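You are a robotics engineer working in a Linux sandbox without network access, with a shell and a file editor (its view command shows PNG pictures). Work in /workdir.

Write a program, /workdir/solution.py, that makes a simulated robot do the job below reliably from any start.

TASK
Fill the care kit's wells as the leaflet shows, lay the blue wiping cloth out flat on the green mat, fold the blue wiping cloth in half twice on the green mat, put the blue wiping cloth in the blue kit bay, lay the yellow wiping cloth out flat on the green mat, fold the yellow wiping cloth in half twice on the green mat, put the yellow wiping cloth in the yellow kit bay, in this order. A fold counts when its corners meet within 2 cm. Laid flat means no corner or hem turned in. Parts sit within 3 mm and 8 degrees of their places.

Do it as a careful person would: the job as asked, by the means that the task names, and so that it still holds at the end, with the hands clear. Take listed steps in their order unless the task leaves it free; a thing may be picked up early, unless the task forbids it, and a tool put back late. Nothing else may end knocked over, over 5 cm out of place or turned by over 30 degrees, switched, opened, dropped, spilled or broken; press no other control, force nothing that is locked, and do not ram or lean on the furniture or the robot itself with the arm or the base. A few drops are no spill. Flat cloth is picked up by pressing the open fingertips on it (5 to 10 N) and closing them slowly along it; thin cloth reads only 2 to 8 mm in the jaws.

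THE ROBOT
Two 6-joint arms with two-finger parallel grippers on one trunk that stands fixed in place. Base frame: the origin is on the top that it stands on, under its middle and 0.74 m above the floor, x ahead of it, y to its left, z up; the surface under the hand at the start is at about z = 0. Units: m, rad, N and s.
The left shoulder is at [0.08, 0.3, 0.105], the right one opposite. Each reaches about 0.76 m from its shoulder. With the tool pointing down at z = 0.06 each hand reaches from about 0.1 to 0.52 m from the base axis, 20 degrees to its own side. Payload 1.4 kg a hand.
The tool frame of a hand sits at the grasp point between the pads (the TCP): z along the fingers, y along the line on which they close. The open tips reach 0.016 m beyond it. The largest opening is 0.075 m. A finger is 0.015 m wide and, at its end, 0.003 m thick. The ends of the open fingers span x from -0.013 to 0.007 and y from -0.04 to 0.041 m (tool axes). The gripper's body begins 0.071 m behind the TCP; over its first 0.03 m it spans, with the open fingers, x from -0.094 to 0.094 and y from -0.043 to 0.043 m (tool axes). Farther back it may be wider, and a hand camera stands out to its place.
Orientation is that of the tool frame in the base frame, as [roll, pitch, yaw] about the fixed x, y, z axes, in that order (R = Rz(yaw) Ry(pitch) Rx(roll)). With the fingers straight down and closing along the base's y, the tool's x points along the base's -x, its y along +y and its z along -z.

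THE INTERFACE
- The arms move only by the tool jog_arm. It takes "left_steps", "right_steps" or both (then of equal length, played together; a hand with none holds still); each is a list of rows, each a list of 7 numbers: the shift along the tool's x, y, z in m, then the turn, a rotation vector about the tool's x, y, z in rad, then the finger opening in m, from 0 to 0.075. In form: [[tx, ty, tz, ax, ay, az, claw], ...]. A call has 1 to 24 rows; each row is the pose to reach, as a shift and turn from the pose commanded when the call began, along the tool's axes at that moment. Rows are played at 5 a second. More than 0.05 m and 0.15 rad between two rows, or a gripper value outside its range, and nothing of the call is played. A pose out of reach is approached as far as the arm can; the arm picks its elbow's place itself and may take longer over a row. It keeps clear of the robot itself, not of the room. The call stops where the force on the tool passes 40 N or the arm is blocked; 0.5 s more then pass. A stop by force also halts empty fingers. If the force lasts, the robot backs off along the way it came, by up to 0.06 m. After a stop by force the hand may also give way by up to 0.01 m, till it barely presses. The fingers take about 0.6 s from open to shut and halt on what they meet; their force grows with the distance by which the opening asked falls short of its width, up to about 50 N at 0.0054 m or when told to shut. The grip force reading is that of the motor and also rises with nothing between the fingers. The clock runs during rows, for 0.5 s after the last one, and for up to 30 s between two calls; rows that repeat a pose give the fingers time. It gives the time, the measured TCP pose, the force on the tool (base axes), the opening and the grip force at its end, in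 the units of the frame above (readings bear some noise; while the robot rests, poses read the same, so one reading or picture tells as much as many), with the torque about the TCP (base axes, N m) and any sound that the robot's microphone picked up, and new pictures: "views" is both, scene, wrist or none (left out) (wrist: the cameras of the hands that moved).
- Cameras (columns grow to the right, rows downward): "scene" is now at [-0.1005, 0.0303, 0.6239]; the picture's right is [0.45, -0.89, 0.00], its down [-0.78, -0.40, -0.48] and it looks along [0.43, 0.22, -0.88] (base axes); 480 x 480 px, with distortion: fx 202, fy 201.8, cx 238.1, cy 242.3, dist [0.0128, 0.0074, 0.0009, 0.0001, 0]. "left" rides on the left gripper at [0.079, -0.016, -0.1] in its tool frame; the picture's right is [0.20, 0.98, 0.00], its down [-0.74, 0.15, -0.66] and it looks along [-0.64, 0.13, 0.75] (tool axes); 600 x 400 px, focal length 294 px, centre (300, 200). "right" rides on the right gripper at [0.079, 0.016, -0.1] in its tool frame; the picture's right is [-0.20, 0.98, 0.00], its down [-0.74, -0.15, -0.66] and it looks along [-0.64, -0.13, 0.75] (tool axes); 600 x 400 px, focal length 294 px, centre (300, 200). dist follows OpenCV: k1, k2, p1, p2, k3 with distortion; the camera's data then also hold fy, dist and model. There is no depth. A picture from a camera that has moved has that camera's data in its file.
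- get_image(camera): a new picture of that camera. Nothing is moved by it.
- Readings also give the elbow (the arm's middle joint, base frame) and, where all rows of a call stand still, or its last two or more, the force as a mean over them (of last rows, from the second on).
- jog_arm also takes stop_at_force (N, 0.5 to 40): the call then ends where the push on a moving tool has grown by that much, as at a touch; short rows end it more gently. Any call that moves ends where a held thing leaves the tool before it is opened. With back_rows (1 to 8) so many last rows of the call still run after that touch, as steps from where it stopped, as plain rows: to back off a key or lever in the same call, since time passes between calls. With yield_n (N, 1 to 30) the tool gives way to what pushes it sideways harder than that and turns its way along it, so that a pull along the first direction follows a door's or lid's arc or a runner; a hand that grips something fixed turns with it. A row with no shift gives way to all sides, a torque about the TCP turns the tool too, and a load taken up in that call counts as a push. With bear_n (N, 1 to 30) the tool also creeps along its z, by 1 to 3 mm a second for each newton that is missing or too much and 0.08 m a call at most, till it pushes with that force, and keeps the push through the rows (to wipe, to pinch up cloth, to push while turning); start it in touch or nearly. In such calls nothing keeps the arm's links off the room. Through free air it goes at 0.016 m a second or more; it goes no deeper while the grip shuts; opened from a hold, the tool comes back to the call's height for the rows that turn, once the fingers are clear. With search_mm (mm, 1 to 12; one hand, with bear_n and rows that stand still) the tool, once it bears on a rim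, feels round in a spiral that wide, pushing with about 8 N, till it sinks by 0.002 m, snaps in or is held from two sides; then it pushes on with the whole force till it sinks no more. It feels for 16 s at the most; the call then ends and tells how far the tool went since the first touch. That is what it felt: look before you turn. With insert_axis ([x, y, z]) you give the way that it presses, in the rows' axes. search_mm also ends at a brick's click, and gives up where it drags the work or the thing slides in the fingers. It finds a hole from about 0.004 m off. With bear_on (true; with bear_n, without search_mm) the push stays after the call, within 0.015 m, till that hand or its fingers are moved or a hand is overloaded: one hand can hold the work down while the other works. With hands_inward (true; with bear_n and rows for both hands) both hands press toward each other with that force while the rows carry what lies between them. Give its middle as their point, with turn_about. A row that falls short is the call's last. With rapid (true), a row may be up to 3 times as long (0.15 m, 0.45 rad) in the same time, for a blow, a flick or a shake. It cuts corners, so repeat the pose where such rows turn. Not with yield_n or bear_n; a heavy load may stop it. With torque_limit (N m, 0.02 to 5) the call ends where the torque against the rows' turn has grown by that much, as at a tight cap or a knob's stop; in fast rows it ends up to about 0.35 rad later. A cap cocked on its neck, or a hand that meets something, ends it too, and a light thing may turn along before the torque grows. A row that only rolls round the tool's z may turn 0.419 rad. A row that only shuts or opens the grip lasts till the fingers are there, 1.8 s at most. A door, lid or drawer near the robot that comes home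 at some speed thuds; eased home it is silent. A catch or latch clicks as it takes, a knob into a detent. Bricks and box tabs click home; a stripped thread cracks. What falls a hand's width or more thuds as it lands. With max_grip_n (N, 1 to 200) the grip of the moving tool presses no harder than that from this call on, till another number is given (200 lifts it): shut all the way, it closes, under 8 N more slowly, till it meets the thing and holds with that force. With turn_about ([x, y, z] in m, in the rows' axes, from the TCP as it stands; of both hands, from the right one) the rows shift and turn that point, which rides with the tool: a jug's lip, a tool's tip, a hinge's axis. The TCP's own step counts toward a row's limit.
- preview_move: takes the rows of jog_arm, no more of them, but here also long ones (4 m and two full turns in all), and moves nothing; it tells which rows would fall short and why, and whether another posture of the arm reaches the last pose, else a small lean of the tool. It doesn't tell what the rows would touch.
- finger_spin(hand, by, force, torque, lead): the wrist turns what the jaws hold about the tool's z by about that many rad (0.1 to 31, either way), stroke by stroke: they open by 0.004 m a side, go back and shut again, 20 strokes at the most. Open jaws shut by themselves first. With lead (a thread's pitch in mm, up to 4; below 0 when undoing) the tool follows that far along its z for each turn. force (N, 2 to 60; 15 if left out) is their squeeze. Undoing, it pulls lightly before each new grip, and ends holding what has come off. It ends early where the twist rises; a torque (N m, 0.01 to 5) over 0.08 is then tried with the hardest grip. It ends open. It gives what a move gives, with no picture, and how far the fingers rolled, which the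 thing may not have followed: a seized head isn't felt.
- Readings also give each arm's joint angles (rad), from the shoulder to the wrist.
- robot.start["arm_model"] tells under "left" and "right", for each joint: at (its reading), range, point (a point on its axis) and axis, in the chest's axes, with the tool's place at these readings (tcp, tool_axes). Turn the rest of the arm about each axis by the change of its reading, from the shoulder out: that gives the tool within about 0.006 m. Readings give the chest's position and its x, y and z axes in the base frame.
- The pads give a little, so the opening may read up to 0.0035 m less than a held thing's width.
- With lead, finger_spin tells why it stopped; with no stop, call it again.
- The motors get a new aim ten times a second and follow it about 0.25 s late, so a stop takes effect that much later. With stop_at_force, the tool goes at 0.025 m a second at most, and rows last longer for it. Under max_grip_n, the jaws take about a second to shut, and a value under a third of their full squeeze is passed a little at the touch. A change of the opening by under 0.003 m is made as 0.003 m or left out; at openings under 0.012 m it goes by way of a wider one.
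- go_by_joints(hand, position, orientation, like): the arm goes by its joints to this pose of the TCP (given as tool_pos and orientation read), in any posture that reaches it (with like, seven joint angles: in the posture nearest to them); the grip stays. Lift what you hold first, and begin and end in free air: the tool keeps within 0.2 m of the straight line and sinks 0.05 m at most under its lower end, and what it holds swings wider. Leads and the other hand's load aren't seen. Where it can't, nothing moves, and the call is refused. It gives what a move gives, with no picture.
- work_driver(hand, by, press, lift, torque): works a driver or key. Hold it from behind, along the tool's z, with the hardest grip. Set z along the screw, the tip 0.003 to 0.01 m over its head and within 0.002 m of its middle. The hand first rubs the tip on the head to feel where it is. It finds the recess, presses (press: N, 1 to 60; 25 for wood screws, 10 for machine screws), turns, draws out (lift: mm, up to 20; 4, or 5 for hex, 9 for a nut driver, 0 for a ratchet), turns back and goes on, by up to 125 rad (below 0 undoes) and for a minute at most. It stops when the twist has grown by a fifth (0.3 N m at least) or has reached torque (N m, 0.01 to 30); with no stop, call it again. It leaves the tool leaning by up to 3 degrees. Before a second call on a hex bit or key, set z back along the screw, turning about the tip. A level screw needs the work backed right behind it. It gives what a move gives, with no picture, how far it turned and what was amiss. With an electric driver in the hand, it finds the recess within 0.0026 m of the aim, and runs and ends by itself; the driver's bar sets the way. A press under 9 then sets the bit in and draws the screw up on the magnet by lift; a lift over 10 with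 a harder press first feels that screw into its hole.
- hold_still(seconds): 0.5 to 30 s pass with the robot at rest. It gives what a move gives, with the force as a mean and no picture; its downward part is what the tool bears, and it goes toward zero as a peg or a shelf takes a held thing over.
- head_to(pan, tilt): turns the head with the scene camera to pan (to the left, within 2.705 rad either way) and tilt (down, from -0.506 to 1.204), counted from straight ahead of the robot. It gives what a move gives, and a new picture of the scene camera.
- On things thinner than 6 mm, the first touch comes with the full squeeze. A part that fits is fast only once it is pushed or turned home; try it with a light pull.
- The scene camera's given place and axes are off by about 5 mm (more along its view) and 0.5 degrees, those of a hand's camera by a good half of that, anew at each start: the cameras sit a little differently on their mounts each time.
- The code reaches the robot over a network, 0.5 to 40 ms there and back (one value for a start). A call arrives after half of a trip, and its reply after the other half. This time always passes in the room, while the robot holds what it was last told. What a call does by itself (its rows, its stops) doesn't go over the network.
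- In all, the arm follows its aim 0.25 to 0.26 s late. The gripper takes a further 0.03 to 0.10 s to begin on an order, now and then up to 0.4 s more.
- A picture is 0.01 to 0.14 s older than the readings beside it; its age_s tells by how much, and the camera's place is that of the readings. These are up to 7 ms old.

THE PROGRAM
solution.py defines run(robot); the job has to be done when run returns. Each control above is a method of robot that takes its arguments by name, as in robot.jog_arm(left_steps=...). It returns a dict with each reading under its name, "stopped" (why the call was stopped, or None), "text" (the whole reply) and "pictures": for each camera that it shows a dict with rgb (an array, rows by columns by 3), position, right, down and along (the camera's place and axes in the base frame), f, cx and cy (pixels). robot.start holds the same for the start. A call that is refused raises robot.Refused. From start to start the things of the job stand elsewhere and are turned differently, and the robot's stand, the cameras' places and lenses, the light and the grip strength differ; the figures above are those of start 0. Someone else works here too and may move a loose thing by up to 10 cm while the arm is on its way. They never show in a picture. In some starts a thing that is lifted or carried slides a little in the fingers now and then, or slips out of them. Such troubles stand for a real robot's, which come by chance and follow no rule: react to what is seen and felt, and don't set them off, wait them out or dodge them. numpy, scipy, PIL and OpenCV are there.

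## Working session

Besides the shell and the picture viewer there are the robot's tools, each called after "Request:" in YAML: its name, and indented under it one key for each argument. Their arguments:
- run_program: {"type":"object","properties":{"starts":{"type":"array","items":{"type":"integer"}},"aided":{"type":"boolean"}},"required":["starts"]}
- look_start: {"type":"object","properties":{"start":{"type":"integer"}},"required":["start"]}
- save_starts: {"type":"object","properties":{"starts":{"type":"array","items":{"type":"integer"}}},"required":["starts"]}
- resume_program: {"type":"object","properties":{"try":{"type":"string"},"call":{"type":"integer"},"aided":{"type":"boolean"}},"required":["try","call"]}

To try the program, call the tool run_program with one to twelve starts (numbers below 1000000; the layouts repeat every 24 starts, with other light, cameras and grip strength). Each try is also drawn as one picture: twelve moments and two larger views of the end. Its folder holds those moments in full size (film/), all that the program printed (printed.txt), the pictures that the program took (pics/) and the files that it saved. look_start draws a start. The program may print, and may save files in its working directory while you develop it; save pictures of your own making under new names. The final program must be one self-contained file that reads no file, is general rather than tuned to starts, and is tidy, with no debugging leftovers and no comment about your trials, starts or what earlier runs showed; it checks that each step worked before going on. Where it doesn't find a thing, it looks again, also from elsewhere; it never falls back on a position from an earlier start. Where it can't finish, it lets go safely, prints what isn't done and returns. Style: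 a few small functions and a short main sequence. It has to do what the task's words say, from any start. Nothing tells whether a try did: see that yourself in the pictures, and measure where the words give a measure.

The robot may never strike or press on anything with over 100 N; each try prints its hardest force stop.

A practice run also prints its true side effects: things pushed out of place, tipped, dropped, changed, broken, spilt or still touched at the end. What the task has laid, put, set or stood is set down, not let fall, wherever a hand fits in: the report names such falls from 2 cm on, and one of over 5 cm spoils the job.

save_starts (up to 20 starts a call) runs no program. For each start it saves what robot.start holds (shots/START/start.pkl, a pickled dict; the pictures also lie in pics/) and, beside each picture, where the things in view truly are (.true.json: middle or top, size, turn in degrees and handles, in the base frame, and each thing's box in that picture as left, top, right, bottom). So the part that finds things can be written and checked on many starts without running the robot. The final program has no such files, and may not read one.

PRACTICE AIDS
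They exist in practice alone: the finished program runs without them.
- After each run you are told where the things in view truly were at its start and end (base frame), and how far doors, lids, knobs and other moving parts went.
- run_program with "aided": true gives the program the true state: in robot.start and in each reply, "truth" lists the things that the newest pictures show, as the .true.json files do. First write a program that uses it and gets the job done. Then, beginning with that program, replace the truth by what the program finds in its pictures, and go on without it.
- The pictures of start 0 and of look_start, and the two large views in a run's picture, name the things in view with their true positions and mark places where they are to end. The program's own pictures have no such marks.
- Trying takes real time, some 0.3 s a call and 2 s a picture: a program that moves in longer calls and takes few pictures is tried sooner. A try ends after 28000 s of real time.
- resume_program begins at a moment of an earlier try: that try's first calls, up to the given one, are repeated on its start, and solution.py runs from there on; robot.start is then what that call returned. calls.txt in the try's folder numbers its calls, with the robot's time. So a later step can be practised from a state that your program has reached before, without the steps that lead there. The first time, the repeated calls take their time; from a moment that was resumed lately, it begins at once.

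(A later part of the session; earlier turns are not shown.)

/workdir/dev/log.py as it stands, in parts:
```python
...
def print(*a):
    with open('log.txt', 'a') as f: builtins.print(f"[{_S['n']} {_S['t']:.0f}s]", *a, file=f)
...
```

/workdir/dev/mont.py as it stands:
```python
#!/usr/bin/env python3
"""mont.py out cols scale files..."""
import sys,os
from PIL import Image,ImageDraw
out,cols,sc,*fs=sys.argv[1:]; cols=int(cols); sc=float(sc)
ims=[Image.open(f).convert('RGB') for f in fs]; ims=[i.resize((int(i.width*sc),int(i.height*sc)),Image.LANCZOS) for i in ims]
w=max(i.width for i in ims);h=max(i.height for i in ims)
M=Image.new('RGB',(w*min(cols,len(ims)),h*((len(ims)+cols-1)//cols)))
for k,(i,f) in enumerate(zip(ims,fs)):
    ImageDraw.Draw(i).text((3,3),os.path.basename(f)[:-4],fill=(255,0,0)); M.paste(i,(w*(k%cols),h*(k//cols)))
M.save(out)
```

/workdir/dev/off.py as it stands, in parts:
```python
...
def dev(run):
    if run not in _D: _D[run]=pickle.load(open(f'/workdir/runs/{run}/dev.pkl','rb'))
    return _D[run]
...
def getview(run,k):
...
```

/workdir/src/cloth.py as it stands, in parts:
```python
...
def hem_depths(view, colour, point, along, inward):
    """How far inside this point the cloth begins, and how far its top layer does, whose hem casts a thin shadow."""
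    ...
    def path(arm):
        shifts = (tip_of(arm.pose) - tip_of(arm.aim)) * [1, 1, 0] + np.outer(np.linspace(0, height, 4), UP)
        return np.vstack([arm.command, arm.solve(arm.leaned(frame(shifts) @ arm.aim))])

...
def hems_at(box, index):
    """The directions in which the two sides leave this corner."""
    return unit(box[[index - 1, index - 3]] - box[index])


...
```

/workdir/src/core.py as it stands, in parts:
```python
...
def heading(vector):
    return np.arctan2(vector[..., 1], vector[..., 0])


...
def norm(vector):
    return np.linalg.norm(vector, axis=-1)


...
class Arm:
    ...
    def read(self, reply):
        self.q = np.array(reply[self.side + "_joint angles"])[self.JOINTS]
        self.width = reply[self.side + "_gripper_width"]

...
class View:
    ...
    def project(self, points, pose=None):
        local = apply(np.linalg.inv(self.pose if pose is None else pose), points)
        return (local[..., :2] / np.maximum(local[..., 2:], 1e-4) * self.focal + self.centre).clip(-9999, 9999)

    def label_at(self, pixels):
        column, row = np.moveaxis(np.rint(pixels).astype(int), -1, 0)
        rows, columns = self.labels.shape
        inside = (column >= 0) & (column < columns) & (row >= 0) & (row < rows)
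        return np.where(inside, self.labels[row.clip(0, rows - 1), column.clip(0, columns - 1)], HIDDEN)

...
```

View /workdir/tmp/a.png

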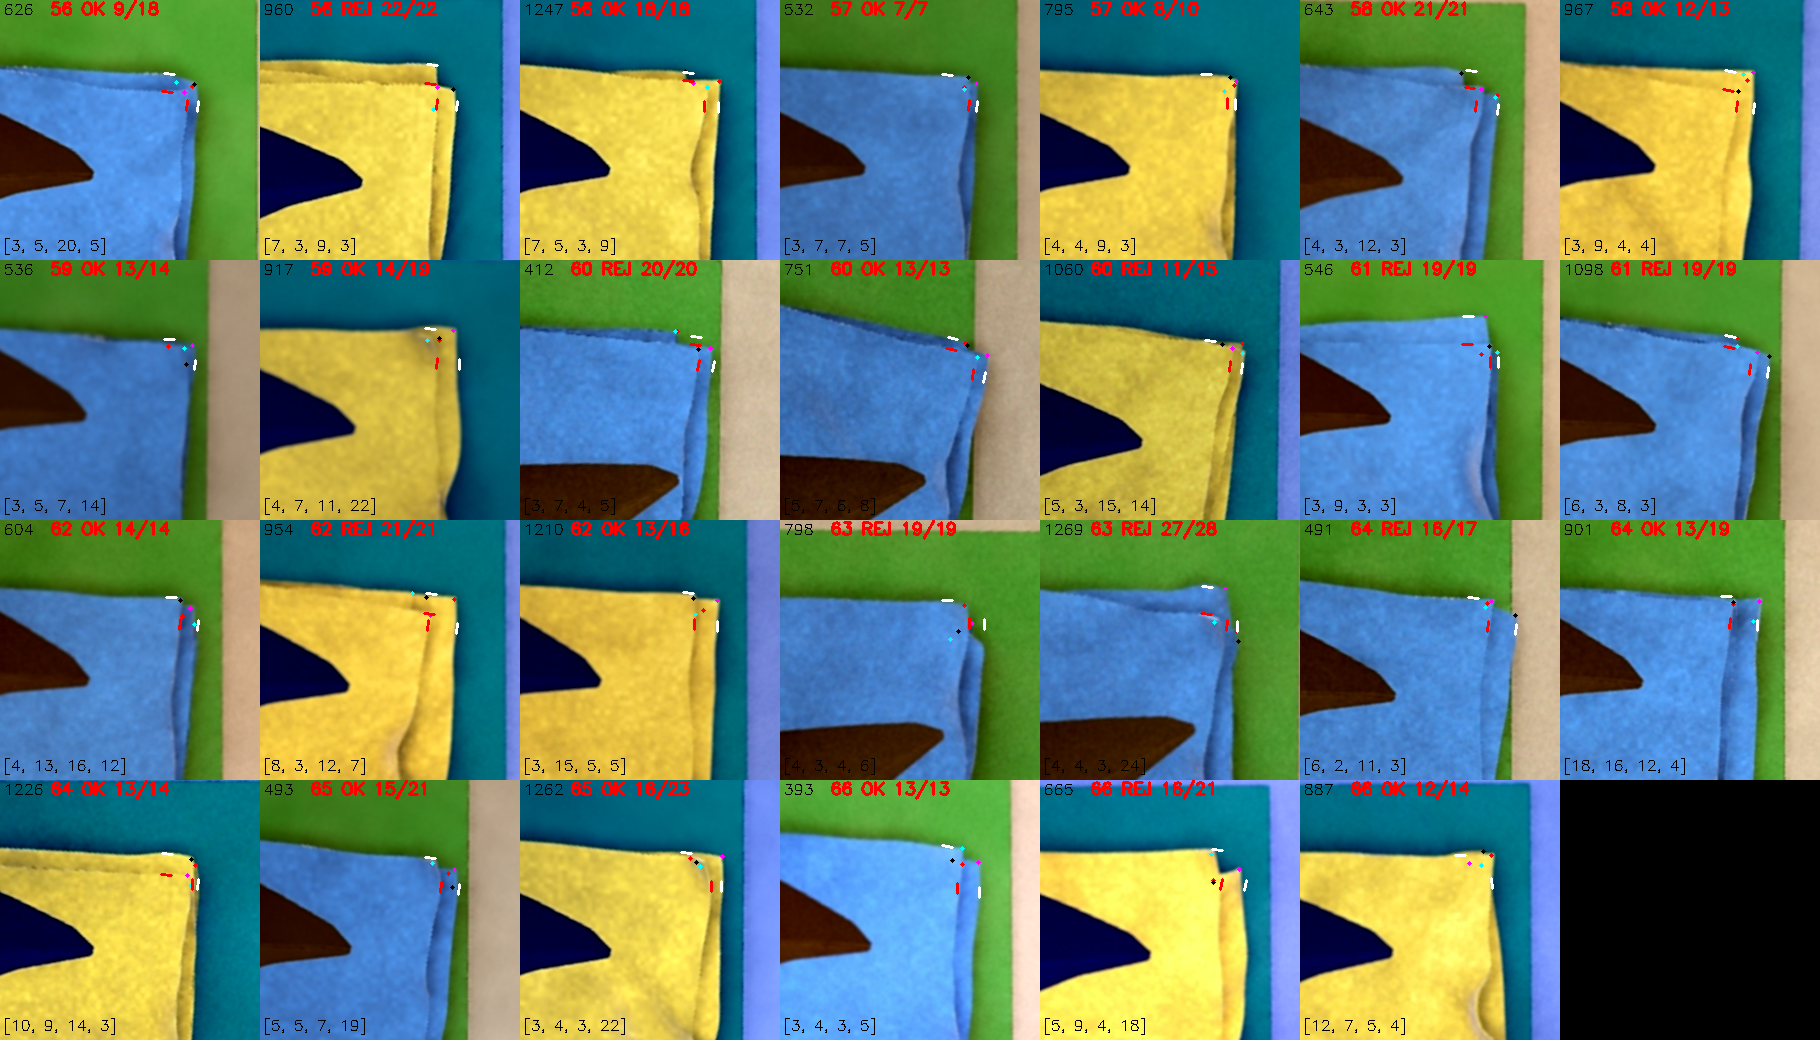

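```bash
cd /workdir; cat > tmp/v3.py <<'E'
import re,glob,sys,os,numpy as np
R=[]
T=lambda l: np.array(eval(re.search(r'(\[\[.*?\]\])',l.split('] ',1)[1]).group(1)),float)
for f in sorted(glob.glob(f'runs/{sys.argv[1]}_start*/log.txt')):
    L=open(f).read().split('\n'); d=os.path.dirname(f)
    for i,l in enumerate(L):
        if '] FOLD1' in l:
            F=T(next(x for x in L[i::-1] if ']   truth' in x)); c=F.mean(0); o=np.argsort((np.arctan2(*(F-c)[:,1::-1].T)-np.pi/2)%(2*np.pi))  # nl nr fr fl = TL TR BR BL
            box=T(next(x for x in L[i::-1] if 'SIGHT' in x))
        if '] FOLD2' in l:
            j=next(k for k in range(i,len(L)) if '] BAY' in L[k] or 'Laying' in L[k] or 'Traceback' in L[k] or 'Beginning' in L[k])
            lows=np.array(re.findall(r'\[(-?\d+), (-?\d+)\]',L[i-1]),int)
            H=T(next(x for x in L[i::-1] if '] half' in x))[o]
            ks=[k for k in range(i,j) if '    truth' in L[k] and 'HEM' in L[k+1] and 'NEARCHECK' not in L[k-1]]
            if not ks: continue
            Q=T(L[ks[min(1,len(ks)-1)]])[o]
            rel=next(x for x in L[i:] if 'release at' in x); w=float(rel.split('[')[-1][:-1])*1e3
            w0=float(next(x for x in L[i:] if 'widths' in x).split('[')[-1][:-1])*1e3
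            at,aim=[np.array(x,int) for x in re.findall(r'\[\[(-?\d+), (-?\d+), (-?\d+)\]\]',rel)]
            u=(H[3]-H[2])[:2]; u/=np.linalg.norm(u); M=np.array([[u[1],-u[0],0],[u[0],u[1],0],[0,0,1]]).T
            r=np.r_[(H[0]-H[3])@M,(H[1]-H[2])@M,(Q[1]-Q[2])@M,(Q[0]-Q[2])@M,(Q[3]-Q[2])@M,lows[0]-H[3,:2],lows[1]-Q[2,:2],w0,w,at-aim]
            R.append(r); D=Q[:,None]-Q
            g=lambda a:','.join(f'{x:3.0f}' for x in a)
            print(f"{d[14:]}@{l[1:].split()[0]:5s}{'OK ' if '] BAY' in L[j] else 'REJ'} TL-BL {g(r[:3])} TR {g(r[3:6])} |Q TR {g(r[6:9])} TL {g(r[9:12])} BL {g(r[12:15])} | errL {g(r[15:17])} errR {g(r[17:19])} w {w0:.1f} {w:.1f} at {g(r[21:])} {np.linalg.norm(D[...,:2],axis=-1).max():.0f}/{np.linalg.norm(D,axis=-1).max():.0f}")
R=np.array(R); np.save(f'tmp/R{sys.argv[1]}.npy',R); np.set_printoptions(linewidth=200,precision=1,suppress=True); print(np.median(R,0)); print(R.std(0))
E
python3 tmp/v3.py 071
```

```text
56@574  OK  TL-BL   5,-13, 13 TR  -1, -6,  1 |Q TR  -2, -8, -2 TL  -0, -9,  0 BL  -5, -5, 15 | errL   2, -2 errR  -3,  1 w 3.2 3.1 at  -1,  0,  3 9/18
56@882  REJ TL-BL   7, -9,  8 TR   9,  2, 11 |Q TR  21,  1,  3 TL  12,-10,  0 BL   8, -2,  6 | errL   5, -3 errR   9,  6 w 7.6 7.6 at  -1,  1,  4 21/21
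56@1183 OK  TL-BL   3, -7, -1 TR   6,  6,  3 |Q TR   6,  4,  2 TL   3,-14,  4 BL   1, -8,  5 | errL   0, -6 errR   2,  1 w 6.0 5.9 at  -1,  0,  3 18/19
57@492  OK  TL-BL   5, -5,  1 TR  -1,  2,  2 |Q TR  -1, -0,  2 TL   2, -6,  4 BL   5, -2,  4 | errL   3, -3 errR   1,  2 w 3.4 3.4 at  -2, -1,  1 7/7
57@755  OK  TL-BL   3,-15, 13 TR   5,  1,  0 |Q TR   3, -5,  1 TL   7, -3,  1 BL   5, -6,  6 | errL   1, -4 errR   5,  3 w 3.2 3.2 at   0,  1,  1 8/10
58@584  OK  TL-BL   2,-17, 12 TR   2,  2,  3 |Q TR   1, -1,  1 TL  10, 17,  0 BL   5,  8, 11 | errL   1, -5 errR   2,  6 w 3.5 3.5 at   0,  1,  1 20/20
58@908  OK  TL-BL  14,-12,  6 TR   2,  2,  1 |Q TR   3,  2,  1 TL   3, -1,  2 BL  -5,  7,  6 | errL  10, -3 errR   1, -1 w 2.4 2.4 at  -1,  0,  1 11/12
59@496  OK  TL-BL   7, -8,  6 TR -11, -2, 11 |Q TR  -8,-10,  2 TL   2,-12,  4 BL  -0, -8, 11 | errL   1, -1 errR  -4, -3 w 3.4 3.4 at   0,  2,  2 13/14
59@858  OK  TL-BL  17, -3,  5 TR   0,  4,  7 |Q TR   2, -0,  3 TL   4, -7,  7 BL  -0, 12, 18 | errL   9, 10 errR   2, -1 w 2.8 2.7 at  -1,  2,  2 20/23
60@348  REJ TL-BL   5, -7,  0 TR  -1,  2,  4 |Q TR   0,  1,  2 TL  -7,-19,  0 BL  -5,-13,  3 | errL   0,  0 errR   0,  2 w 3.6 3.4 at  -1,  0,  1 21/21
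60@687  OK  TL-BL   6,-11, -1 TR  -2,  7,  4 |Q TR   0, -1,  2 TL  -2,-12,  2 BL  -3, -9,  4 | errL   3, -2 errR   3,  2 w 4.2 4.0 at  -1, -1,  0 13/13
60@1001 REJ TL-BL  -4,-12,  2 TR   7,  3,  1 |Q TR   2, -9,  2 TL  -2, -7, 13 BL  -1, -0, 13 | errL  -1, -4 errR   2,  3 w 8.0 2.5 at   2,  1,  3 9/15
61@468  REJ TL-BL  19,-15,  2 TR  -1, -4,  0 |Q TR   1, -7,  0 TL  10, -4,  4 BL -13,-13,  7 | errL  16,-14 errR  -1, -4 w 2.8 2.8 at  -2,  1,  2 25/25
61@1027 REJ TL-BL  -3, -6,  9 TR   4,  3,  5 |Q TR   4,  1,  2 TL  -4,-15,  0 BL   0, -8,  6 | errL  -4,  0 errR   4,  1 w 8.4 8.7 at  -1, -1,  1 17/17
62@564  OK  TL-BL   2, -9, -6 TR  -6, -1,  7 |Q TR  -4, -6,  8 TL   4, -4, 12 BL   8,  2,  9 | errL   2,  1 errR   1,  1 w 3.6 3.6 at  -1, -2, -1 14/14
62@876  REJ TL-BL   6,-18,  3 TR  -1,  4,  5 |Q TR   0,-13,  4 TL   2,  7,  4 BL  -4,  1,  9 | errL   3, -4 errR  -3,  1 w 2.7 2.7 at  -1,  3,  1 20/20
62@1151 OK  TL-BL   6,-12,  5 TR  -4,  2,  2 |Q TR  -1,  3,  2 TL   4, -5, 12 BL   3, 10, 15 | errL   0, -2 errR   2, -1 w 2.6 2.6 at  -1,  2,  1 15/18
63@727  REJ TL-BL  -4,  1, 19 TR   4, -2,  0 |Q TR   4, -6,  1 TL  -3,  4,  3 BL  16,  0,  1 | errL   1, 16 errR   7,  2 w 4.1 3.8 at  -5,  0,  1 20/20
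63@1229 REJ TL-BL  14,-32, 15 TR  -3,  1,  0 |Q TR  -5, -2,  0 TL  20,  8, -1 BL   3, 11, 20 | errL  -1, -1 errR   1,  3 w 2.9 2.6 at  -1,  3,  2 27/28
64@420  REJ TL-BL  -9, -5, 10 TR  -2,  7,  3 |Q TR   1,  0,  3 TL  -5, -7,  0 BL   2,  9,  9 | errL  -3, -3 errR   0,  2 w 2.6 2.6 at  -2,  2,  2 17/20
64@842  OK  TL-BL   7,-11,  0 TR  10, 14, 15 |Q TR   9, -0, 10 TL   9, 16, 12 BL   7, 19, 13 | errL   5, -2 errR   4, 11 w 2.3 2.3 at  -1,  2, -2 20/24
64@1186 OK  TL-BL  11,-11,  6 TR  -5,  4, 17 |Q TR  10, -2,  7 TL  13,  0,  6 BL   5,  2, 11 | errL   6, -2 errR   6,  3 w 3.3 3.3 at  -1,  3,  0 13/14
65@453  OK  TL-BL  15, -8,  4 TR  -7, -1, -2 |Q TR  -7, -2,  0 TL   2, -3,  2 BL   4,  8, 14 | errL  11,  9 errR  -3,  3 w 3.6 3.4 at  -1,  0,  0 15/21
65@1210 OK  TL-BL  13,  1, 17 TR  -2, -1,  1 |Q TR  -2, -3,  1 TL   1,-16,  0 BL  -3, -4, 20 | errL  11, 10 errR  -1, -2 w 3.2 3.2 at  -1,  3,  1 16/24
66@353  OK  TL-BL  13, -4, -4 TR   3,  6,  0 |Q TR   2,  5,  1 TL   1, -8,  0 BL   8,  0,  2 | errL  10, -4 errR  -1, -1 w 2.6 2.6 at  -2,  4,  2 13/13
66@587  REJ TL-BL  18, -2,  3 TR  -0,  7,  8 |Q TR   1,  3,  3 TL   8, -8,  8 BL  12, 17, 11 | errL  12,  8 errR  -2,  2 w 2.9 2.6 at   0,  0,  2 25/26
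66@847  OK  TL-BL   7,-18,  1 TR   3,  8, -2 |Q TR   1,  6,  1 TL   7, -1,  3 BL   5, -5,  8 | errL   2, -6 errR   2,  1 w 2.6 2.6 at  -1,  3,  2 12/14
[ 5.8 -8.9  5.  -0.7  2.1  3.   1.  -0.9  2.   2.6 -5.9  3.   2.6  0.1  9.   2.  -2.   1.   2.   3.2  3.2 -1.   1.   1. ]
[6.9 6.7 6.2 4.7 4.1 4.8 5.5 4.7 2.5 6.1 8.7 4.2 6.  8.6 5.2 5.  6.1 3.1 2.9 1.7 1.5 1.1 1.5 1.2]
```

```bash
cd /workdir; cat dev/bays.py | cut -c1-250; python3 dev/bays.py 071 | head -30
```

```text
import re,glob,os,sys,numpy as np
fs=[]
for f in sorted(glob.glob(f'runs/{sys.argv[1]}_start*/log.txt')):
    L=open(f).read().split('\n'); on=False
    for a in L:
        if 'SIGHT' in a: m=re.search(r'(\[\[.*?\]\])',a); box=m and np.array(eval(m.group(1)))
        if 'BAY' in a: on=True
        if on and 'ONE' in a: one=a.split('off ')[1].split(' z')[0]+a.split(' w')[-1]
        if on and 'release at' in a: at=np.array(eval(re.search(r'at (\[\[.*?\]\])',a).group(1))[0]); aim=np.array(eval(re.search(r'aim (\[\[.*?\]\])',a).group(1))[0]); w=a.split(']] ')[-1]
        m=re.search(r'\] bay (\[\[.*?\]\]).*top (\S+)',a)
        if on and m:
            on=False; P=np.array(eval(m.group(1))); c=np.array([412 if at[0]>300 else 218,555]); d=at[:2]-P[:,:2].mean(0)
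            apex=box[(box@[-1,1]).argmax()]; e=apex-box.mean(0)
            print(f.split('/')[1][9:],'BY'[c[0]<300 and 1 or 0],'apex0',apex,'h0',round(np.degrees(np.arctan2(e[1],e[0]))),one,w,'hand',at[:2]-c,'lag',(at-aim)[:2],'corners',(P[:,:2].mean(0)-c).round(),'len',round(np.linalg.norm(d)),'head',round(np.d
    fs+=sorted(glob.glob(os.path.dirname(f)+'/bay_*.png'))
os.system('python3 dev/mont.py tmp/a.png 6 1.15 '+' '.join(fs))
56 B apex0 [332 255] h0 132 [5, 7] 0.0041 [0.004] hand [-54  60] lag [ 1 -2] corners [ 86. -54.] len 180 head 141 z [ 8  8  9 22] 0.022
56 Y apex0 [333 244] h0 132 [6, 7] 0.0047 [0.0044] hand [-55  57] lag [ 0 -5] corners [ 93. -42.] len 178 head 146 z [ 5  9 11 12] 0.031
57 B apex0 [336 241] h0 132 [4, 6] 0.0042 [0.004] hand [-55  57] lag [ 2 -4] corners [ 90. -51.] len 181 head 143 z [ 5  7 10 11] 0.023
57 Y apex0 [331 257] h0 134 [6, 5] 0.0046 [0.0044] hand [-56  59] lag [ 1 -2] corners [ 92. -44.] len 180 head 145 z [ 5  7 15 19] 0.029
58 B apex0 [341 233] h0 130 [4, 3] 0.0034 [0.0032] hand [-48  56] lag [ 4 -2] corners [ 86. -58.] len 176 head 140 z [ 5  7  7 16] 0.027
58 Y apex0 [327 244] h0 130 [5, 9] 0.0031 [0.0029] hand [-50  57] lag [ 2 -4] corners [ 97. -30.] len 171 head 149 z [16 24 27 29] 0.036
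59 B apex0 [315 230] h0 132 [5, 6] 0.0046 [0.0042] hand [-54  57] lag [ 2 -2] corners [ 88. -53.] len 179 head 142 z [11 14 15 20] 0.026
59 Y apex0 [328 247] h0 137 [4, 6] 0.0048 [0.0043] hand [-57  60] lag [-1 -2] corners [ 68. -56.] len 171 head 137 z [ 7 10 13 26] 0.026
60 B apex0 [346 232] h0 123 [8, 8] 0.0053 [0.0048] hand [-41  54] lag [ 5 -4] corners [102. -47.] len 175 head 145 z [24 24 25 28] 0.029
62 B apex0 [319 244] h0 129 [3, 5] 0.0051 [0.0048] hand [-67  59] lag [ 3 -4] corners [ 73. -56.] len 181 head 141 z [ 7 15 16 18] 0.024
62 Y apex0 [323 237] h0 132 [2, 3] 0.0065 [0.0027] hand [-66  56] lag [ 4 -6] corners [ 46. -79.] len 175 head 130 z [ 5  7  9 18] 0.032
64 B apex0 [319 233] h0 132 [3, 2] 0.0046 [0.002] hand [-51  58] lag [ 6 -2] corners [ 67. -74.] len 177 head 132 z [ 9 15 15 15] 0.027
64 Y apex0 [339 258] h0 132 [4, 4] 0.0046 [0.0043] hand [-55  59] lag [ 2 -1] corners [ 58. -74.] len 174 head 130 z [ 5 12 12 17] 0.033
65 B apex0 [333 230] h0 130 [1, 0] 0.0029 [0.0029] hand [-48  50] lag [ 7 -9] corners [ 85. -76.] len 183 head 137 z [10 10 11 21] 0.034
65 Y apex0 [329 230] h0 131 [3, 1] 0.0036 [0.0032] hand [-53  58] lag [ 1 -2] corners [ 86. -52.] len 177 head 141 z [ 5  6  6 26] 0.029
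66 B apex0 [330 241] h0 131 [3, 7] 0.0049 [0.0046] hand [-57  59] lag [ 1 -1] corners [ 95. -32.] len 177 head 149 z [20 22 25 26] 0.037
66 Y apex0 [339 224] h0 136 [4, 4] 0.0035 [0.0023] hand [-56  56] lag [ 2 -3] corners [ 17. -97.] len 169 head 116 z [22 24 30 37] 0.048
```

View /workdir/tmp/a.png

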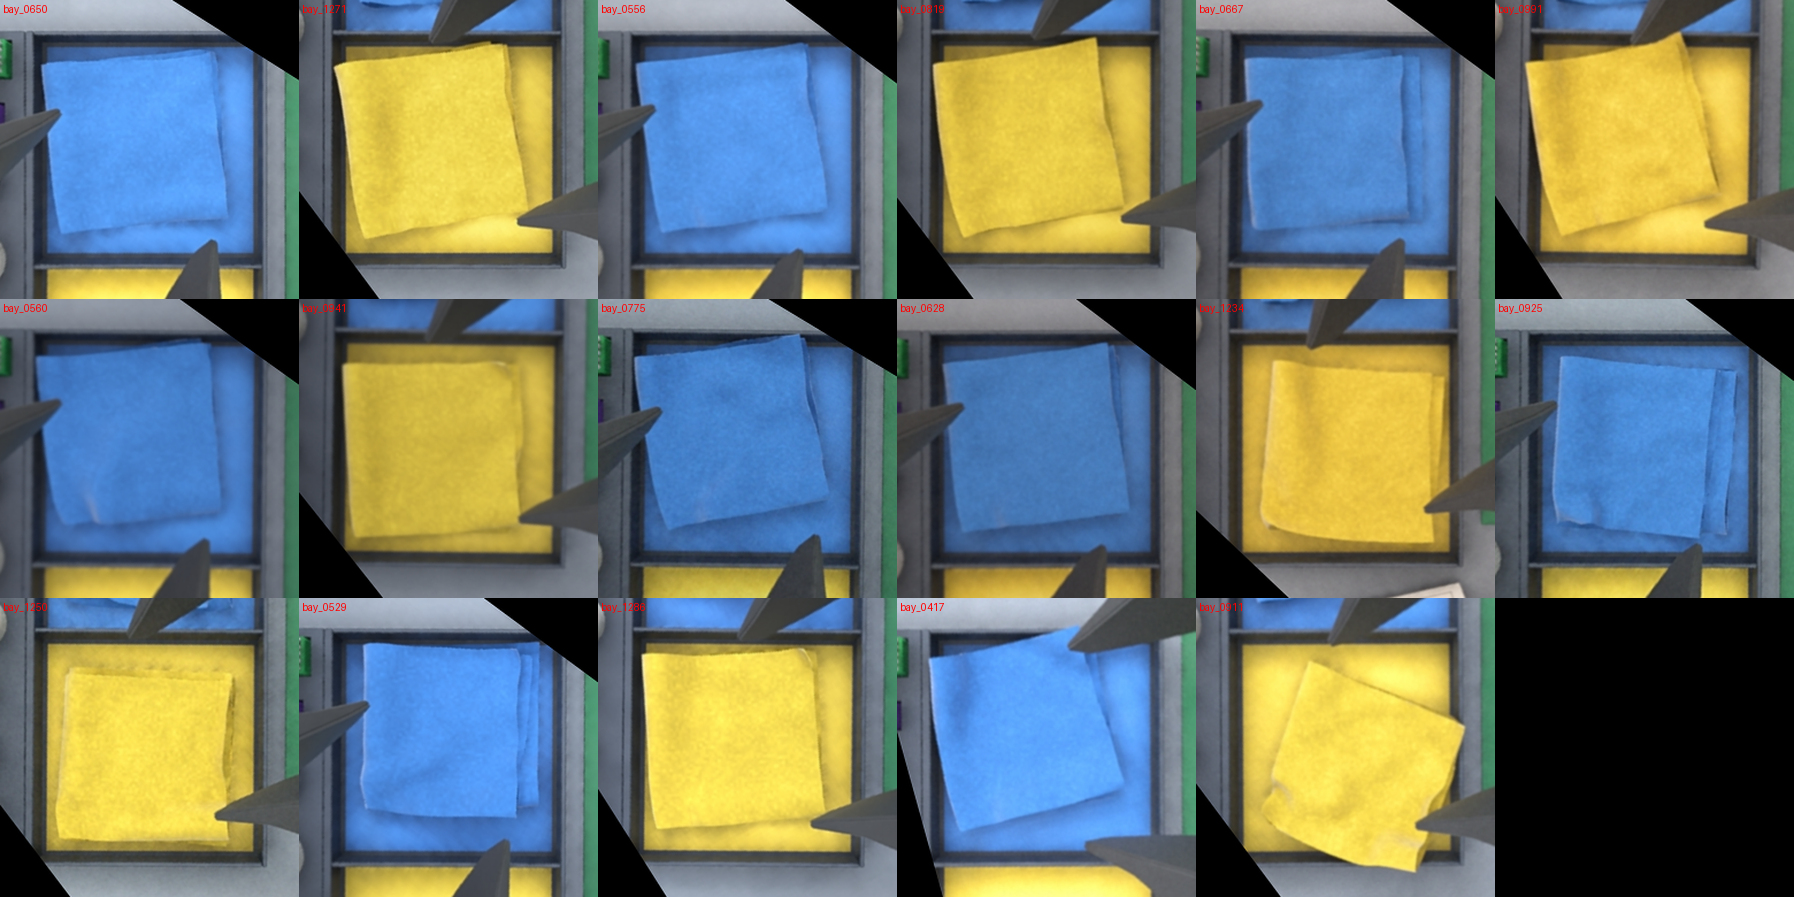

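```bash
cd /workdir; python3 tmp/v3.py 070 | cut -c1-150; cat > tmp/v4.py <<'E'
import numpy as np
np.set_printoptions(linewidth=200,precision=2,suppress=True)
R=np.load('tmp/R071.npy')
def fit(name,y,*X):
    A=np.c_[np.ones(len(y)),np.transpose(X)] if X else np.ones((len(y),1)); c=np.linalg.lstsq(A,y,rcond=None)[0]; r=y-A@c; s=np.sqrt(r@r/(len(y)-len(c))); print(name,c,'+-',np.sqrt(np.diag(np.linalg.inv(A.T@A)))*s,'sd',round(s,1))
y=(R[:,10]+R[:,13])/2; w=R[:,20]
fit('none',y)
for top in (3.2,3.6,4,5): fit(f'w{top}',y,w.clip(2.3,top))
fit('lag',y,R[:,22]); fit('w lag',y,w.clip(2.3,4),R[:,22]); fit('w off',y,w.clip(2.3,4),R[:,1]); fit('w errR',y,w.clip(2.3,4),R[:,18]); fit('w errL',y,w.clip(2.3,4),R[:,16],R[:,15]);fit('w z',y,w.clip(2.3,4),R[:,23])
fit('TL-BL',R[:,10]-R[:,13],R[:,1]); fit('TL-BL w',R[:,10]-R[:,13],R[:,1],w.clip(2.3,4))
fit('TLx',R[:,9],R[:,0],R[:,17]); fit('BLx',R[:,12],R[:,0],R[:,17])
E
python3 tmp/v4.py
```

```text
37@681  OK  TL-BL  -5, -6, 14 TR   0, -1, 10 |Q TR   6,  2,  6 TL   1,  0,  5 BL  17, 20,  1 | errL  -2,  2 errR   3,  4 w 2.5 2.7 at   0, -3,  0 26/2
37@980  OK  TL-BL   4,-15,  0 TR   7,  2,  8 |Q TR  10, -4,  5 TL   9,  1, 11 BL   7, -2, 11 | errL   1, -2 errR   6,  1 w 3.4 3.4 at  -1,  3,  1 11/1
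38@761  REJ TL-BL   5,-11,  0 TR  -4,  6, 15 |Q TR  -6,-10, 10 TL  -8, -3, 10 BL  -3, 12, 10 | errL   3, -3 errR  -4,  4 w 2.5 2.5 at  -2,  3,  0 23/2
38@1136 OK  TL-BL   7,-10,  9 TR   5,  2,  2 |Q TR   7,  0,  3 TL  16,  7, -3 BL  11,  7, 11 | errL   2, -1 errR   7,  2 w 2.9 2.9 at  -3,  2,  1 17/1
39@847  OK  TL-BL   5,-15, -3 TR   1,  2,  7 |Q TR   5, -3,  6 TL  11,  4, 12 BL   9, 18,  6 | errL   1, -5 errR   5,  3 w 2.4 2.4 at   0,  1, -1 22/2
39@1138 OK  TL-BL   4, -2,  0 TR  10,  1,  5 |Q TR  15, -3,  4 TL  12, -0, 13 BL   8,  5,  9 | errL   0,  0 errR   7,  4 w 4.1 3.8 at   0,  6,  3 16/1
46@570  OK  TL-BL   0,-14, 11 TR  11,  6,  3 |Q TR  10,  6,  3 TL  14, 14,  3 BL  10, 17,  7 | errL  -2, -1 errR  10,  4 w 2.5 2.5 at   0,  2,  2 20/2
46@864  REJ TL-BL   9, -0,  7 TR   5, -1,  1 |Q TR   5, -1,  1 TL  16, -8,  0 BL   8,  6,  7 | errL   0, -2 errR   3, -1 w 3.2 3.2 at   0,  3,  2 17/1
46@1120 OK  TL-BL  -0,-15, 12 TR  -5,  7,  6 |Q TR  -8, -1,  3 TL -10,  3,  2 BL   1, -1,  8 | errL   2, -6 errR  -4,  2 w 3.2 3.2 at   2,  4,  0 12/1
47@685  OK  TL-BL  -4,  2,  4 TR  -1,  4, 10 |Q TR   8,  0,  4 TL  10, -1,  6 BL   9, 18,  8 | errL  -3,  4 errR   6,  2 w 3.5 3.5 at  -1,  2, -4 20/2
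47@974  REJ TL-BL   5,-13,  4 TR   1,  3,  3 |Q TR   5,-16,  3 TL   4, -5,  8 BL  -1, -5,  9 | errL   3,  0 errR   4,  5 w 2.9 2.9 at  -1,  6,  2 16/1
48@414  OK  TL-BL  -1, -4, 10 TR  -1, -1,  2 |Q TR   4, -5,  1 TL   8, -1,  2 BL   9,  4, 13 | errL  -4, -3 errR   3,  1 w 2.6 2.6 at   0,  3, -1 9/16
48@678  REJ TL-BL   5,-20, 12 TR  -2,  4,  6 |Q TR  -4, -3,  2 TL   3, -4,  1 BL   6, -1,  5 | errL   3, -3 errR  -2,  1 w 2.8 2.8 at   1,  0,  3 10/1
48@1294 OK  TL-BL  -1, -4, 11 TR   4,  1,  1 |Q TR   4,  1,  1 TL   4, -7,  0 BL  12,  4, 14 | errL  -2,  0 errR   4,  4 w 6.2 4.4 at  -1, -1,  2 13/1
49@400  OK  TL-BL  11, -2, 20 TR   1,  3,  3 |Q TR   3,  1,  1 TL  -0, -2,  1 BL   5, 24, 17 | errL  15,  3 errR   4,  3 w 10.5 10.2 at  -3, -1,  2 26
49@649  REJ TL-BL   1, -9,  3 TR  -4, 12,  2 |Q TR  -2, 11,  2 TL  -7,  1, 10 BL   8, 12, 11 | errL   8,  9 errR   1,  6 w 4.1 3.7 at  -2,  0,  4 19/1
49@875  OK  TL-BL   7,-11, -1 TR  -7,  3,  9 |Q TR  -4, -1,  5 TL   2, -1,  8 BL   0,  2,  9 | errL   4, -2 errR  -1, -1 w 2.7 2.7 at   0,  2,  1 6/9
50@473  OK  TL-BL  12,  1, 11 TR  -1, -3,  0 |Q TR  -1, -7,  0 TL   2, -5,  2 BL   4,  6,  8 | errL   8,  7 errR   0, -1 w 2.9 2.9 at  -1,  3,  2 14/1
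50@914  OK  TL-BL  19, -1,  3 TR  -6,  5,  9 |Q TR  -2, -1,  1 TL  -0,  1, 11 BL  -4,  9, 19 | errL  14,  6 errR  -3,  2 w 2.9 2.9 at  -2,  0,  2 10/2
51@438  OK  TL-BL  14,  5,  9 TR   5,  4,  0 |Q TR   6,  2,  0 TL  -3,-12,  2 BL  -3,  1, 17 | errL  12, 12 errR  -1,  1 w 9.5 9.7 at  -2,  1,  0 17/2
51@701  REJ TL-BL  -1, -6, 10 TR  -8,  1, 13 |Q TR  -0,  1,  2 TL   8,  4,  0 BL   7,  8,  7 | errL  -3, -2 errR   1,  5 w 2.4 2.4 at  -1,  0,  2 11/1
51@945  OK  TL-BL   5,-14,  7 TR  -5, 10, 11 |Q TR  -3, -2,  7 TL   7, 12,  4 BL  -2, 14, 15 | errL  -3, -4 errR  -1,  2 w 3.5 3.2 at  -2,  0,  1 18/2
52@587  OK  TL-BL   3,-10,  4 TR   5,  3,  0 |Q TR   6,  1,  0 TL   6, 14,  8 BL   6, 13, 10 | errL   1,  1 errR   5,  3 w 2.4 2.4 at  -1,  0, -2 15/1
52@943  OK  TL-BL  -4,-12, 13 TR  -4,  7,  5 |Q TR  -6,  1,  2 TL  -1,  1,  2 BL   3,  2,  6 | errL  -3, -1 errR  -1,  4 w 3.4 3.4 at  -1,  2, -4 9/10
53@880  REJ TL-BL   8, -6,  2 TR  -3, -1,  0 |Q TR   7, -1,  0 TL  -1,  9, 21 BL  -2, 16, 12 | errL   4, -1 errR   2,  6 w 2.7 2.7 at  -3, -1,  0 19/2
53@1304 OK  TL-BL  -4,-17, 14 TR   1,  3,  7 |Q TR  -6, -8,  4 TL  -2, -5,  3 BL   6,  2,  9 | errL  -3, -2 errR  -1,  2 w 10.5 10.3 at  -1, -2,  1 15
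54@425  OK  TL-BL -12,-11,  7 TR   5,  4, -1 |Q TR   4,  1,  0 TL  -4, -6, -1 BL   7,  5,  5 | errL  -8,  1 errR  -1,  4 w 4.0 3.7 at  -3,  3,  2 16/1
54@703  REJ TL-BL  28, -6, 11 TR   7,  1,  3 |Q TR   7, -0,  0 TL  23,  4,  0 BL   4, 10, 21 | errL  14,  8 errR  11, -1 w 8.4 8.4 at  -1,  2,  0 23/2
54@953  OK  TL-BL   6, -7,  4 TR  -4,  3,  9 |Q TR  -1,  1,  6 TL  -3, -1,  7 BL   2, 13, 15 | errL  11,  4 errR   1,  1 w 3.3 3.3 at  -2,  1, -1 15/2
[ 4.5 -9.   7.   0.1  3.   5.   3.9 -0.5  2.   3.3 -0.   3.   6.1  6.7  9.   1.  -1.   2.   2.   3.2  3.2 -1.   2.   1. ]
[7.8 6.2 5.4 5.  3.2 4.3 5.7 4.8 2.5 7.7 6.2 5.3 4.9 7.2 4.5 6.  4.3 3.9 2.  2.4 2.3 1.2 2.1 1.9]
none [-1.73] +- [1.5] sd 7.8
w3.2 [ 35.52 -12.75] +- [12.14  4.13] sd 6.8
w3.6 [23.45 -8.24] +- [9.24 2.99] sd 7.0
w4 [20.54 -7.13] +- [7.71 2.43] sd 6.9
w5 [14.5  -5.02] +- [5.73 1.73] sd 6.9
lag [-3.21  1.38] +- [1.81 0.97] sd 7.7
w lag [20.95 -7.24 -0.07] +- [10.12  2.99  1.07] sd 7.0
w off [15.92 -6.36 -0.22] +- [8.8  2.53 0.21] sd 6.8
w errR [19.66 -7.61  1.48] +- [5.93 1.87 0.35] sd 5.3
w errL [24.22 -8.05  0.3  -0.16] +- [8.6  2.59 0.22 0.28] sd 6.9
w z [23.38 -7.08 -2.26] +- [7.23 2.25 0.98] sd 6.3
TL-BL [-11.2  -0.6] +- [2.48 0.21] sd 7.2
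TL-BL w [-28.82  -0.72   5.26] +- [8.68 0.2  2.49] sd 6.7
TLx [-1.24  0.57  0.82] +- [1.5  0.14 0.32] sd 4.9
BLx [ 1.56 -0.06  0.79] +- [1.77 0.17 0.37] sd 5.8
```

```bash
cd /workdir; sed -i 's/,w0,w,at-aim\]/,w0,w,at-aim,lows[1]-hb[2],lows[0]-hb[3],np.linalg.norm(hb[2]-hb[3]),np.linalg.norm(hb[0]-hb[1])]/; s/^            ks=\[k for/            hb=T(next(x for x in L[i::-1] if "SIGHT" in x)); hb=hb[np.argsort((np.arctan2(*(hb-hb.mean(0))[:,1::-1].T)-np.pi\/2)%(2*np.pi))]\n            ks=[k for/' tmp/v3.py; python3 tmp/v3.py 071 | cut -c1-12,52-200; python3 tmp/v3.py 070 >/dev/null; cat >> tmp/v4.py <<'E'
print()
for run in ('071','070'):
    R=np.load(f'tmp/R{run}.npy'); y=(R[:,10]+R[:,13])/2; w=R[:,20].clip(2.3,4)
    fit('none',y); fit('w',y,w); fit('w box',y,w,R[:,25]); fit('w box len',y,w,R[:,25],R[:,28]-290); fit('w box left',y,w,R[:,25],R[:,27]); fit('w errR',y,w,R[:,18])
    fit('x',(R[:,9]+R[:,12])/2,R[:,24],R[:,26])
E
python3 tmp/v4.py | tail -15
```

```text
56@574  OK   -2, -8, -2 TL  -0, -9,  0 BL  -5, -5, 15 | errL   2, -2 errR  -3,  1 w 3.2 3.1 at  -1,  0,  3, -3,  5,-10, -2,290,304 9/18
56@882  REJ  21,  1,  3 TL  12,-10,  0 BL   8, -2,  6 | errL   5, -3 errR   9,  6 w 7.6 7.6 at  -1,  1,  4,-11,  8, -4,  1,292,285 21/21
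56@1183 OK    6,  4,  2 TL   3,-14,  4 BL   1, -8,  5 | errL   0, -6 errR   2,  1 w 6.0 5.9 at  -1,  0,  3, -1,  0, -3, -3,291,295 18/19
57@492  OK   -1, -0,  2 TL   2, -6,  4 BL   5, -2,  4 | errL   3, -3 errR   1,  2 w 3.4 3.4 at  -2, -1,  1, -2,  3, -4, -3,294,304 7/7
57@755  OK    3, -5,  1 TL   7, -3,  1 BL   5, -6,  6 | errL   1, -4 errR   5,  3 w 3.2 3.2 at   0,  1,  1,  0,  3, -5,  0,289,299 8/10
58@584  OK    1, -1,  1 TL  10, 17,  0 BL   5,  8, 11 | errL   1, -5 errR   2,  6 w 3.5 3.5 at   0,  1,  1, -1,  7, -4,  8,283,306 20/20
58@908  OK    3,  2,  1 TL   3, -1,  2 BL  -5,  7,  6 | errL  10, -3 errR   1, -1 w 2.4 2.4 at  -1,  0,  1, -2,  1, -5,  0,286,302 11/12
59@496  OK   -8,-10,  2 TL   2,-12,  4 BL  -0, -8, 11 | errL   1, -1 errR  -4, -3 w 3.4 3.4 at   0,  2,  2, -2, -2, -8,  0,295,310 13/14
59@858  OK    2, -0,  3 TL   4, -7,  7 BL  -0, 12, 18 | errL   9, 10 errR   2, -1 w 2.8 2.7 at  -1,  2,  2, -2, -3,-10,  3,284,302 20/23
60@348  REJ   0,  1,  2 TL  -7,-19,  0 BL  -5,-13,  3 | errL   0,  0 errR   0,  2 w 3.6 3.4 at  -1,  0,  1, -3,  1, -7,  0,293,304 21/21
60@687  OK    0, -1,  2 TL  -2,-12,  2 BL  -3, -9,  4 | errL   3, -2 errR   3,  2 w 4.2 4.0 at  -1, -1,  0, -3,  2, -4,  1,289,301 13/13
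60@1001 REJ   2, -9,  2 TL  -2, -7, 13 BL  -1, -0, 13 | errL  -1, -4 errR   2,  3 w 8.0 2.5 at   2,  1,  3,  2,  5, -5, -4,295,288 9/15
61@468  REJ   1, -7,  0 TL  10, -4,  4 BL -13,-13,  7 | errL  16,-14 errR  -1, -4 w 2.8 2.8 at  -2,  1,  2, -6,  5,-12, -8,295,303 25/25
61@1027 REJ   4,  1,  2 TL  -4,-15,  0 BL   0, -8,  6 | errL  -4,  0 errR   4,  1 w 8.4 8.7 at  -1, -1,  1,  0,  3, -4,  1,293,300 17/17
62@564  OK   -4, -6,  8 TL   4, -4, 12 BL   8,  2,  9 | errL   2,  1 errR   1,  1 w 3.6 3.6 at  -1, -2, -1,  0,  4, -8, -1,295,303 14/14
62@876  REJ   0,-13,  4 TL   2,  7,  4 BL  -4,  1,  9 | errL   3, -4 errR  -3,  1 w 2.7 2.7 at  -1,  3,  1, -8,  2, -8,  0,290,297 20/20
62@1151 OK   -1,  3,  2 TL   4, -5, 12 BL   3, 10, 15 | errL   0, -2 errR   2, -1 w 2.6 2.6 at  -1,  2,  1,  2, -1, -6, -1,290,301 15/18
63@727  REJ   4, -6,  1 TL  -3,  4,  3 BL  16,  0,  1 | errL   1, 16 errR   7,  2 w 4.1 3.8 at  -5,  0,  1,  1,  7,-10,  2,285,299 20/20
63@1229 REJ  -5, -2,  0 TL  20,  8, -1 BL   3, 11, 20 | errL  -1, -1 errR   1,  3 w 2.9 2.6 at  -1,  3,  2, -1,  4,-14, -3,294,286 27/28
64@420  REJ   1,  0,  3 TL  -5, -7,  0 BL   2,  9,  9 | errL  -3, -3 errR   0,  2 w 2.6 2.6 at  -2,  2,  2, -2,  3, -6, -4,295,295 17/20
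64@842  OK    9, -0, 10 TL   9, 16, 12 BL   7, 19, 13 | errL   5, -2 errR   4, 11 w 2.3 2.3 at  -1,  2, -2, -4,  4, -2,  0,278,303 20/24
64@1186 OK   10, -2,  7 TL  13,  0,  6 BL   5,  2, 11 | errL   6, -2 errR   6,  3 w 3.3 3.3 at  -1,  3,  0, -4,  3, -9,  3,288,305 13/14
65@453  OK   -7, -2,  0 TL   2, -3,  2 BL   4,  8, 14 | errL  11,  9 errR  -3,  3 w 3.6 3.4 at  -1,  0,  0, -3,  3, -7,  2,292,302 15/21
65@1210 OK   -2, -3,  1 TL   1,-16,  0 BL  -3, -4, 20 | errL  11, 10 errR  -1, -2 w 3.2 3.2 at  -1,  3,  1, -4,  0, -8,  1,288,302 16/24
66@353  OK    2,  5,  1 TL   1, -8,  0 BL   8,  0,  2 | errL  10, -4 errR  -1, -1 w 2.6 2.6 at  -2,  4,  2, -4,  1,-15,  2,282,307 13/13
66@587  REJ   1,  3,  3 TL   8, -8,  8 BL  12, 17, 11 | errL  12,  8 errR  -2,  2 w 2.9 2.6 at   0,  0,  2, -3, -1, -2, -1,285,296 25/26
66@847  OK    1,  6,  1 TL   7, -1,  3 BL   5, -5,  8 | errL   2, -6 errR   2,  1 w 2.6 2.6 at  -1,  3,  2, -3, -1, -7,  2,286,294 12/14
[  5.8  -8.92.    2.6  -5.9   3.    2.6   0.1   9.    2.   -2.    1.    2.    3.2   3.2  -1.    1.    1.   -2.    3.   -7.    0.  290.3 301.9]
[6.9 6.7 6.2  8.6 5.2 5.  6.1 3.1 2.9 1.7 1.5 1.1 1.5 1.2 2.8 2.8 3.3 2.9 4.5 6.1]

none [-1.73] +- [1.5] sd 7.8
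w [20.54 -7.13] +- [7.71 2.43] sd 6.9
w box [22.82 -8.68  1.04] +- [7.24 2.37 0.47] sd 6.4
w box len [17.55 -7.12  1.08 -0.71] +- [6.61 2.15 0.41 0.25] sd 5.6
w box left [ 28.43 -10.53   1.18   1.22] +- [6.31 2.06 0.39 0.37] sd 5.4
w errR [19.66 -7.61  1.48] +- [5.93 1.87 0.35] sd 5.3
x [ 2.89 -0.09  0.03] +- [2.31 0.35 0.29] sd 4.9
none [4.34] +- [1.08] sd 5.8
w [15.99 -3.68] +- [6.03 1.88] sd 5.6
w box [12.24 -3.24  0.68] +- [6.67 1.89 0.54] sd 5.5
w box len [13.22 -3.42  0.41  0.33] +- [6.62 1.87 0.57 0.25] sd 5.4
w box left [11.01 -2.92  0.73 -0.44] +- [6.66 1.89 0.54 0.35] sd 5.4
w errR [13.27 -3.41  0.74] +- [6.2  1.85 0.51] sd 5.4
x [ 0.07 -0.46 -0.45] +- [2.41 0.4  0.28] sd 5.2
```

```bash
cd /workdir; cat > tmp/v5.py <<'E'
exec(open('dev/off.py').read())
import re
T=lambda l: np.array(eval(re.search(r'(\[\[.*?\]\])',l.split('] ',1)[1]).group(1)),float)/1000
def outer_tips(view, colour, corner, ways,k):
    spots = corner + np.mgrid[-0.03:0.04:0.001, -0.03:0.04:0.001].T @ ways
    spots = spots[ndimage.binary_opening(view.label_at(view.project(spots)) == colour)]
    return spots[(spots @ ways.T @ [[1, k],[k, 1]]).argmin(0)]
OUT=[]
for f in sorted(glob.glob('runs/07[01]_start*/log.txt')):
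    L=open(f).read().split('\n'); run=f.split('/')[1]
    for i,l in enumerate(L):
        if '] CLOTH' in l: colour=int(l.split()[-1])
        if '] FOLD2' in l:
            j=next(k for k in range(i,len(L)) if any(x in L[k] for x in ('] BAY','Laying','Traceback','Beginning')))
            low=np.r_[np.array(re.findall(r'\[(-?\d+), (-?\d+)\]',L[i-1])[1],int)/1000,.004]
            ks=[k for k in range(i,j) if '    truth' in L[k] and 'HEM' in L[k+1] and 'NEARCHECK' not in L[k-1]]
            if not ks: continue
            box=np.c_[T(next(x for x in L[i:] if 'SIGHT' in x)),[.004]*4]; box=box[np.argsort((heading(box-box.mean(0))-np.pi/2)%(2*np.pi))]
            bay=next((x for x in L[j:] if 'RESULT bay' in x),'').split()[-2:] if '] BAY' in L[j] else None
            for m,k in enumerate(ks):
                n=int(L[k][1:].split()[0]); kk=next(v['k'] for v in dev(run)['views'] if v['call']==n); v=getview(run,kk)
                corner,ways=box[2],hems_at(box,2)
                rim,top=corner+np.transpose([hem_depths(v, colour, corner + 0.018 * along, along, inward) for inward, along in (ways, ways[::-1])])@ways
                OUT.append(dict(run=run,n=n,m=m,last=k==ks[-1],ok='] BAY' in L[j],bay=bay,P=T(L[k]),rim=rim,top=top,low=low,ways=ways,tips={q:outer_tips(v,colour,corner,ways,q) for q in (.2,.3,.45)}))
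pickle.dump(OUT,open('tmp/v5.pkl','wb')); print(len(OUT))
E
python3 tmp/v5.py; cat > tmp/v6.py <<'E'
import pickle,numpy as np
O=pickle.load(open('tmp/v5.pkl','rb')); norm=lambda v:np.linalg.norm(v,axis=-1)
def dia(P): P=np.array(P)[:,:2]; return norm(P[:,None]-P).max()*1000
t=np.array([dia(o['P']) for o in O]); sel=np.array([o['m']>0 for o in O])
def ev(name,f):
    e=np.array([f(o) for o in O]); d=(t-e)[sel]; print(name,'bias %.1f sd %.1f corr %.2f'%(d.mean(),d.std(),np.corrcoef(t[sel],e[sel])[0,1]),[(th,int((e[sel]<th).sum()),int(((e<th)&(t>19.5))[sel].sum())) for th in (13,15,16,17,18,19)],'good',(t[sel]<19.5).sum(),'of',sel.sum()); return e
ev('old',lambda o:1000*norm([o['rim']-o['top'],o['rim']-o['low'],o['top']+.004*o['ways'].sum(0)-o['low']]).max())
ev('old0',lambda o:dia([o['rim'],o['top'],o['low']]))
for q in (.2,.3,.45):
    ev(f'tips{q}',lambda o:dia([*o['tips'][q],o['top'],o['low']]))
    ev(f'tips{q} nolow',lambda o:dia([*o['tips'][q],o['top']]))
    e=ev(f'tips{q} +lost',lambda o:dia([*o['tips'][q],o['top']+.002*o['ways'].sum(0),o['low']]))
    ev(f'tips{q} +rim',lambda o:dia([*o['tips'][q],o['top'],o['low'],o['rim']+.002*o['ways'].sum(0)]))
E
python3 tmp/v6.py
```

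```text
159
old bias 0.5 sd 4.1 corr 0.67 [(13, 29, 2), (15, 47, 3), (16, 55, 4), (17, 60, 6), (18, 67, 7), (19, 76, 11)] good 75 of 103
old0 bias 0.5 sd 4.0 corr 0.67 [(13, 30, 2), (15, 48, 3), (16, 55, 4), (17, 60, 6), (18, 67, 7), (19, 76, 11)] good 75 of 103
tips0.2 bias -1.7 sd 4.4 corr 0.64 [(13, 18, 1), (15, 32, 2), (16, 41, 4), (17, 46, 5), (18, 50, 5), (19, 56, 8)] good 75 of 103
tips0.2 nolow bias -0.2 sd 5.6 corr 0.53 [(13, 30, 4), (15, 44, 8), (16, 51, 8), (17, 55, 8), (18, 59, 8), (19, 65, 10)] good 75 of 103
tips0.2 +lost bias -2.1 sd 4.3 corr 0.66 [(13, 13, 1), (15, 28, 1), (16, 34, 2), (17, 41, 3), (18, 49, 5), (19, 52, 6)] good 75 of 103
tips0.2 +rim bias -1.7 sd 4.4 corr 0.65 [(13, 18, 1), (15, 32, 2), (16, 41, 4), (17, 46, 5), (18, 50, 5), (19, 56, 8)] good 75 of 103
tips0.3 bias -0.5 sd 3.9 corr 0.71 [(13, 24, 1), (15, 36, 2), (16, 45, 4), (17, 51, 5), (18, 58, 7), (19, 66, 11)] good 75 of 103
tips0.3 nolow bias 1.6 sd 5.7 corr 0.52 [(13, 41, 6), (15, 52, 10), (16, 59, 10), (17, 63, 10), (18, 70, 12), (19, 77, 15)] good 75 of 103
tips0.3 +lost bias -1.0 sd 3.7 corr 0.73 [(13, 19, 1), (15, 32, 1), (16, 38, 2), (17, 46, 3), (18, 56, 6), (19, 61, 8)] good 75 of 103
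tips0.3 +rim bias -0.7 sd 3.8 corr 0.72 [(13, 24, 1), (15, 36, 2), (16, 45, 4), (17, 51, 5), (18, 56, 5), (19, 64, 9)] good 75 of 103
tips0.45 bias 0.2 sd 3.7 corr 0.72 [(13, 27, 1), (15, 41, 2), (16, 50, 6), (17, 58, 8), (18, 64, 9), (19, 71, 12)] good 75 of 103
tips0.45 nolow bias 3.1 sd 5.8 corr 0.48 [(13, 48, 7), (15, 59, 10), (16, 68, 13), (17, 73, 14), (18, 80, 15), (19, 85, 17)] good 75 of 103
tips0.45 +lost bias -0.2 sd 3.7 corr 0.73 [(13, 21, 1), (15, 36, 1), (16, 43, 3), (17, 51, 4), (18, 61, 7), (19, 68, 11)] good 75 of 103
tips0.45 +rim bias -0.0 sd 3.6 corr 0.74 [(13, 27, 1), (15, 40, 2), (16, 48, 4), (17, 55, 5), (18, 61, 6), (19, 68, 9)] good 75 of 103
```

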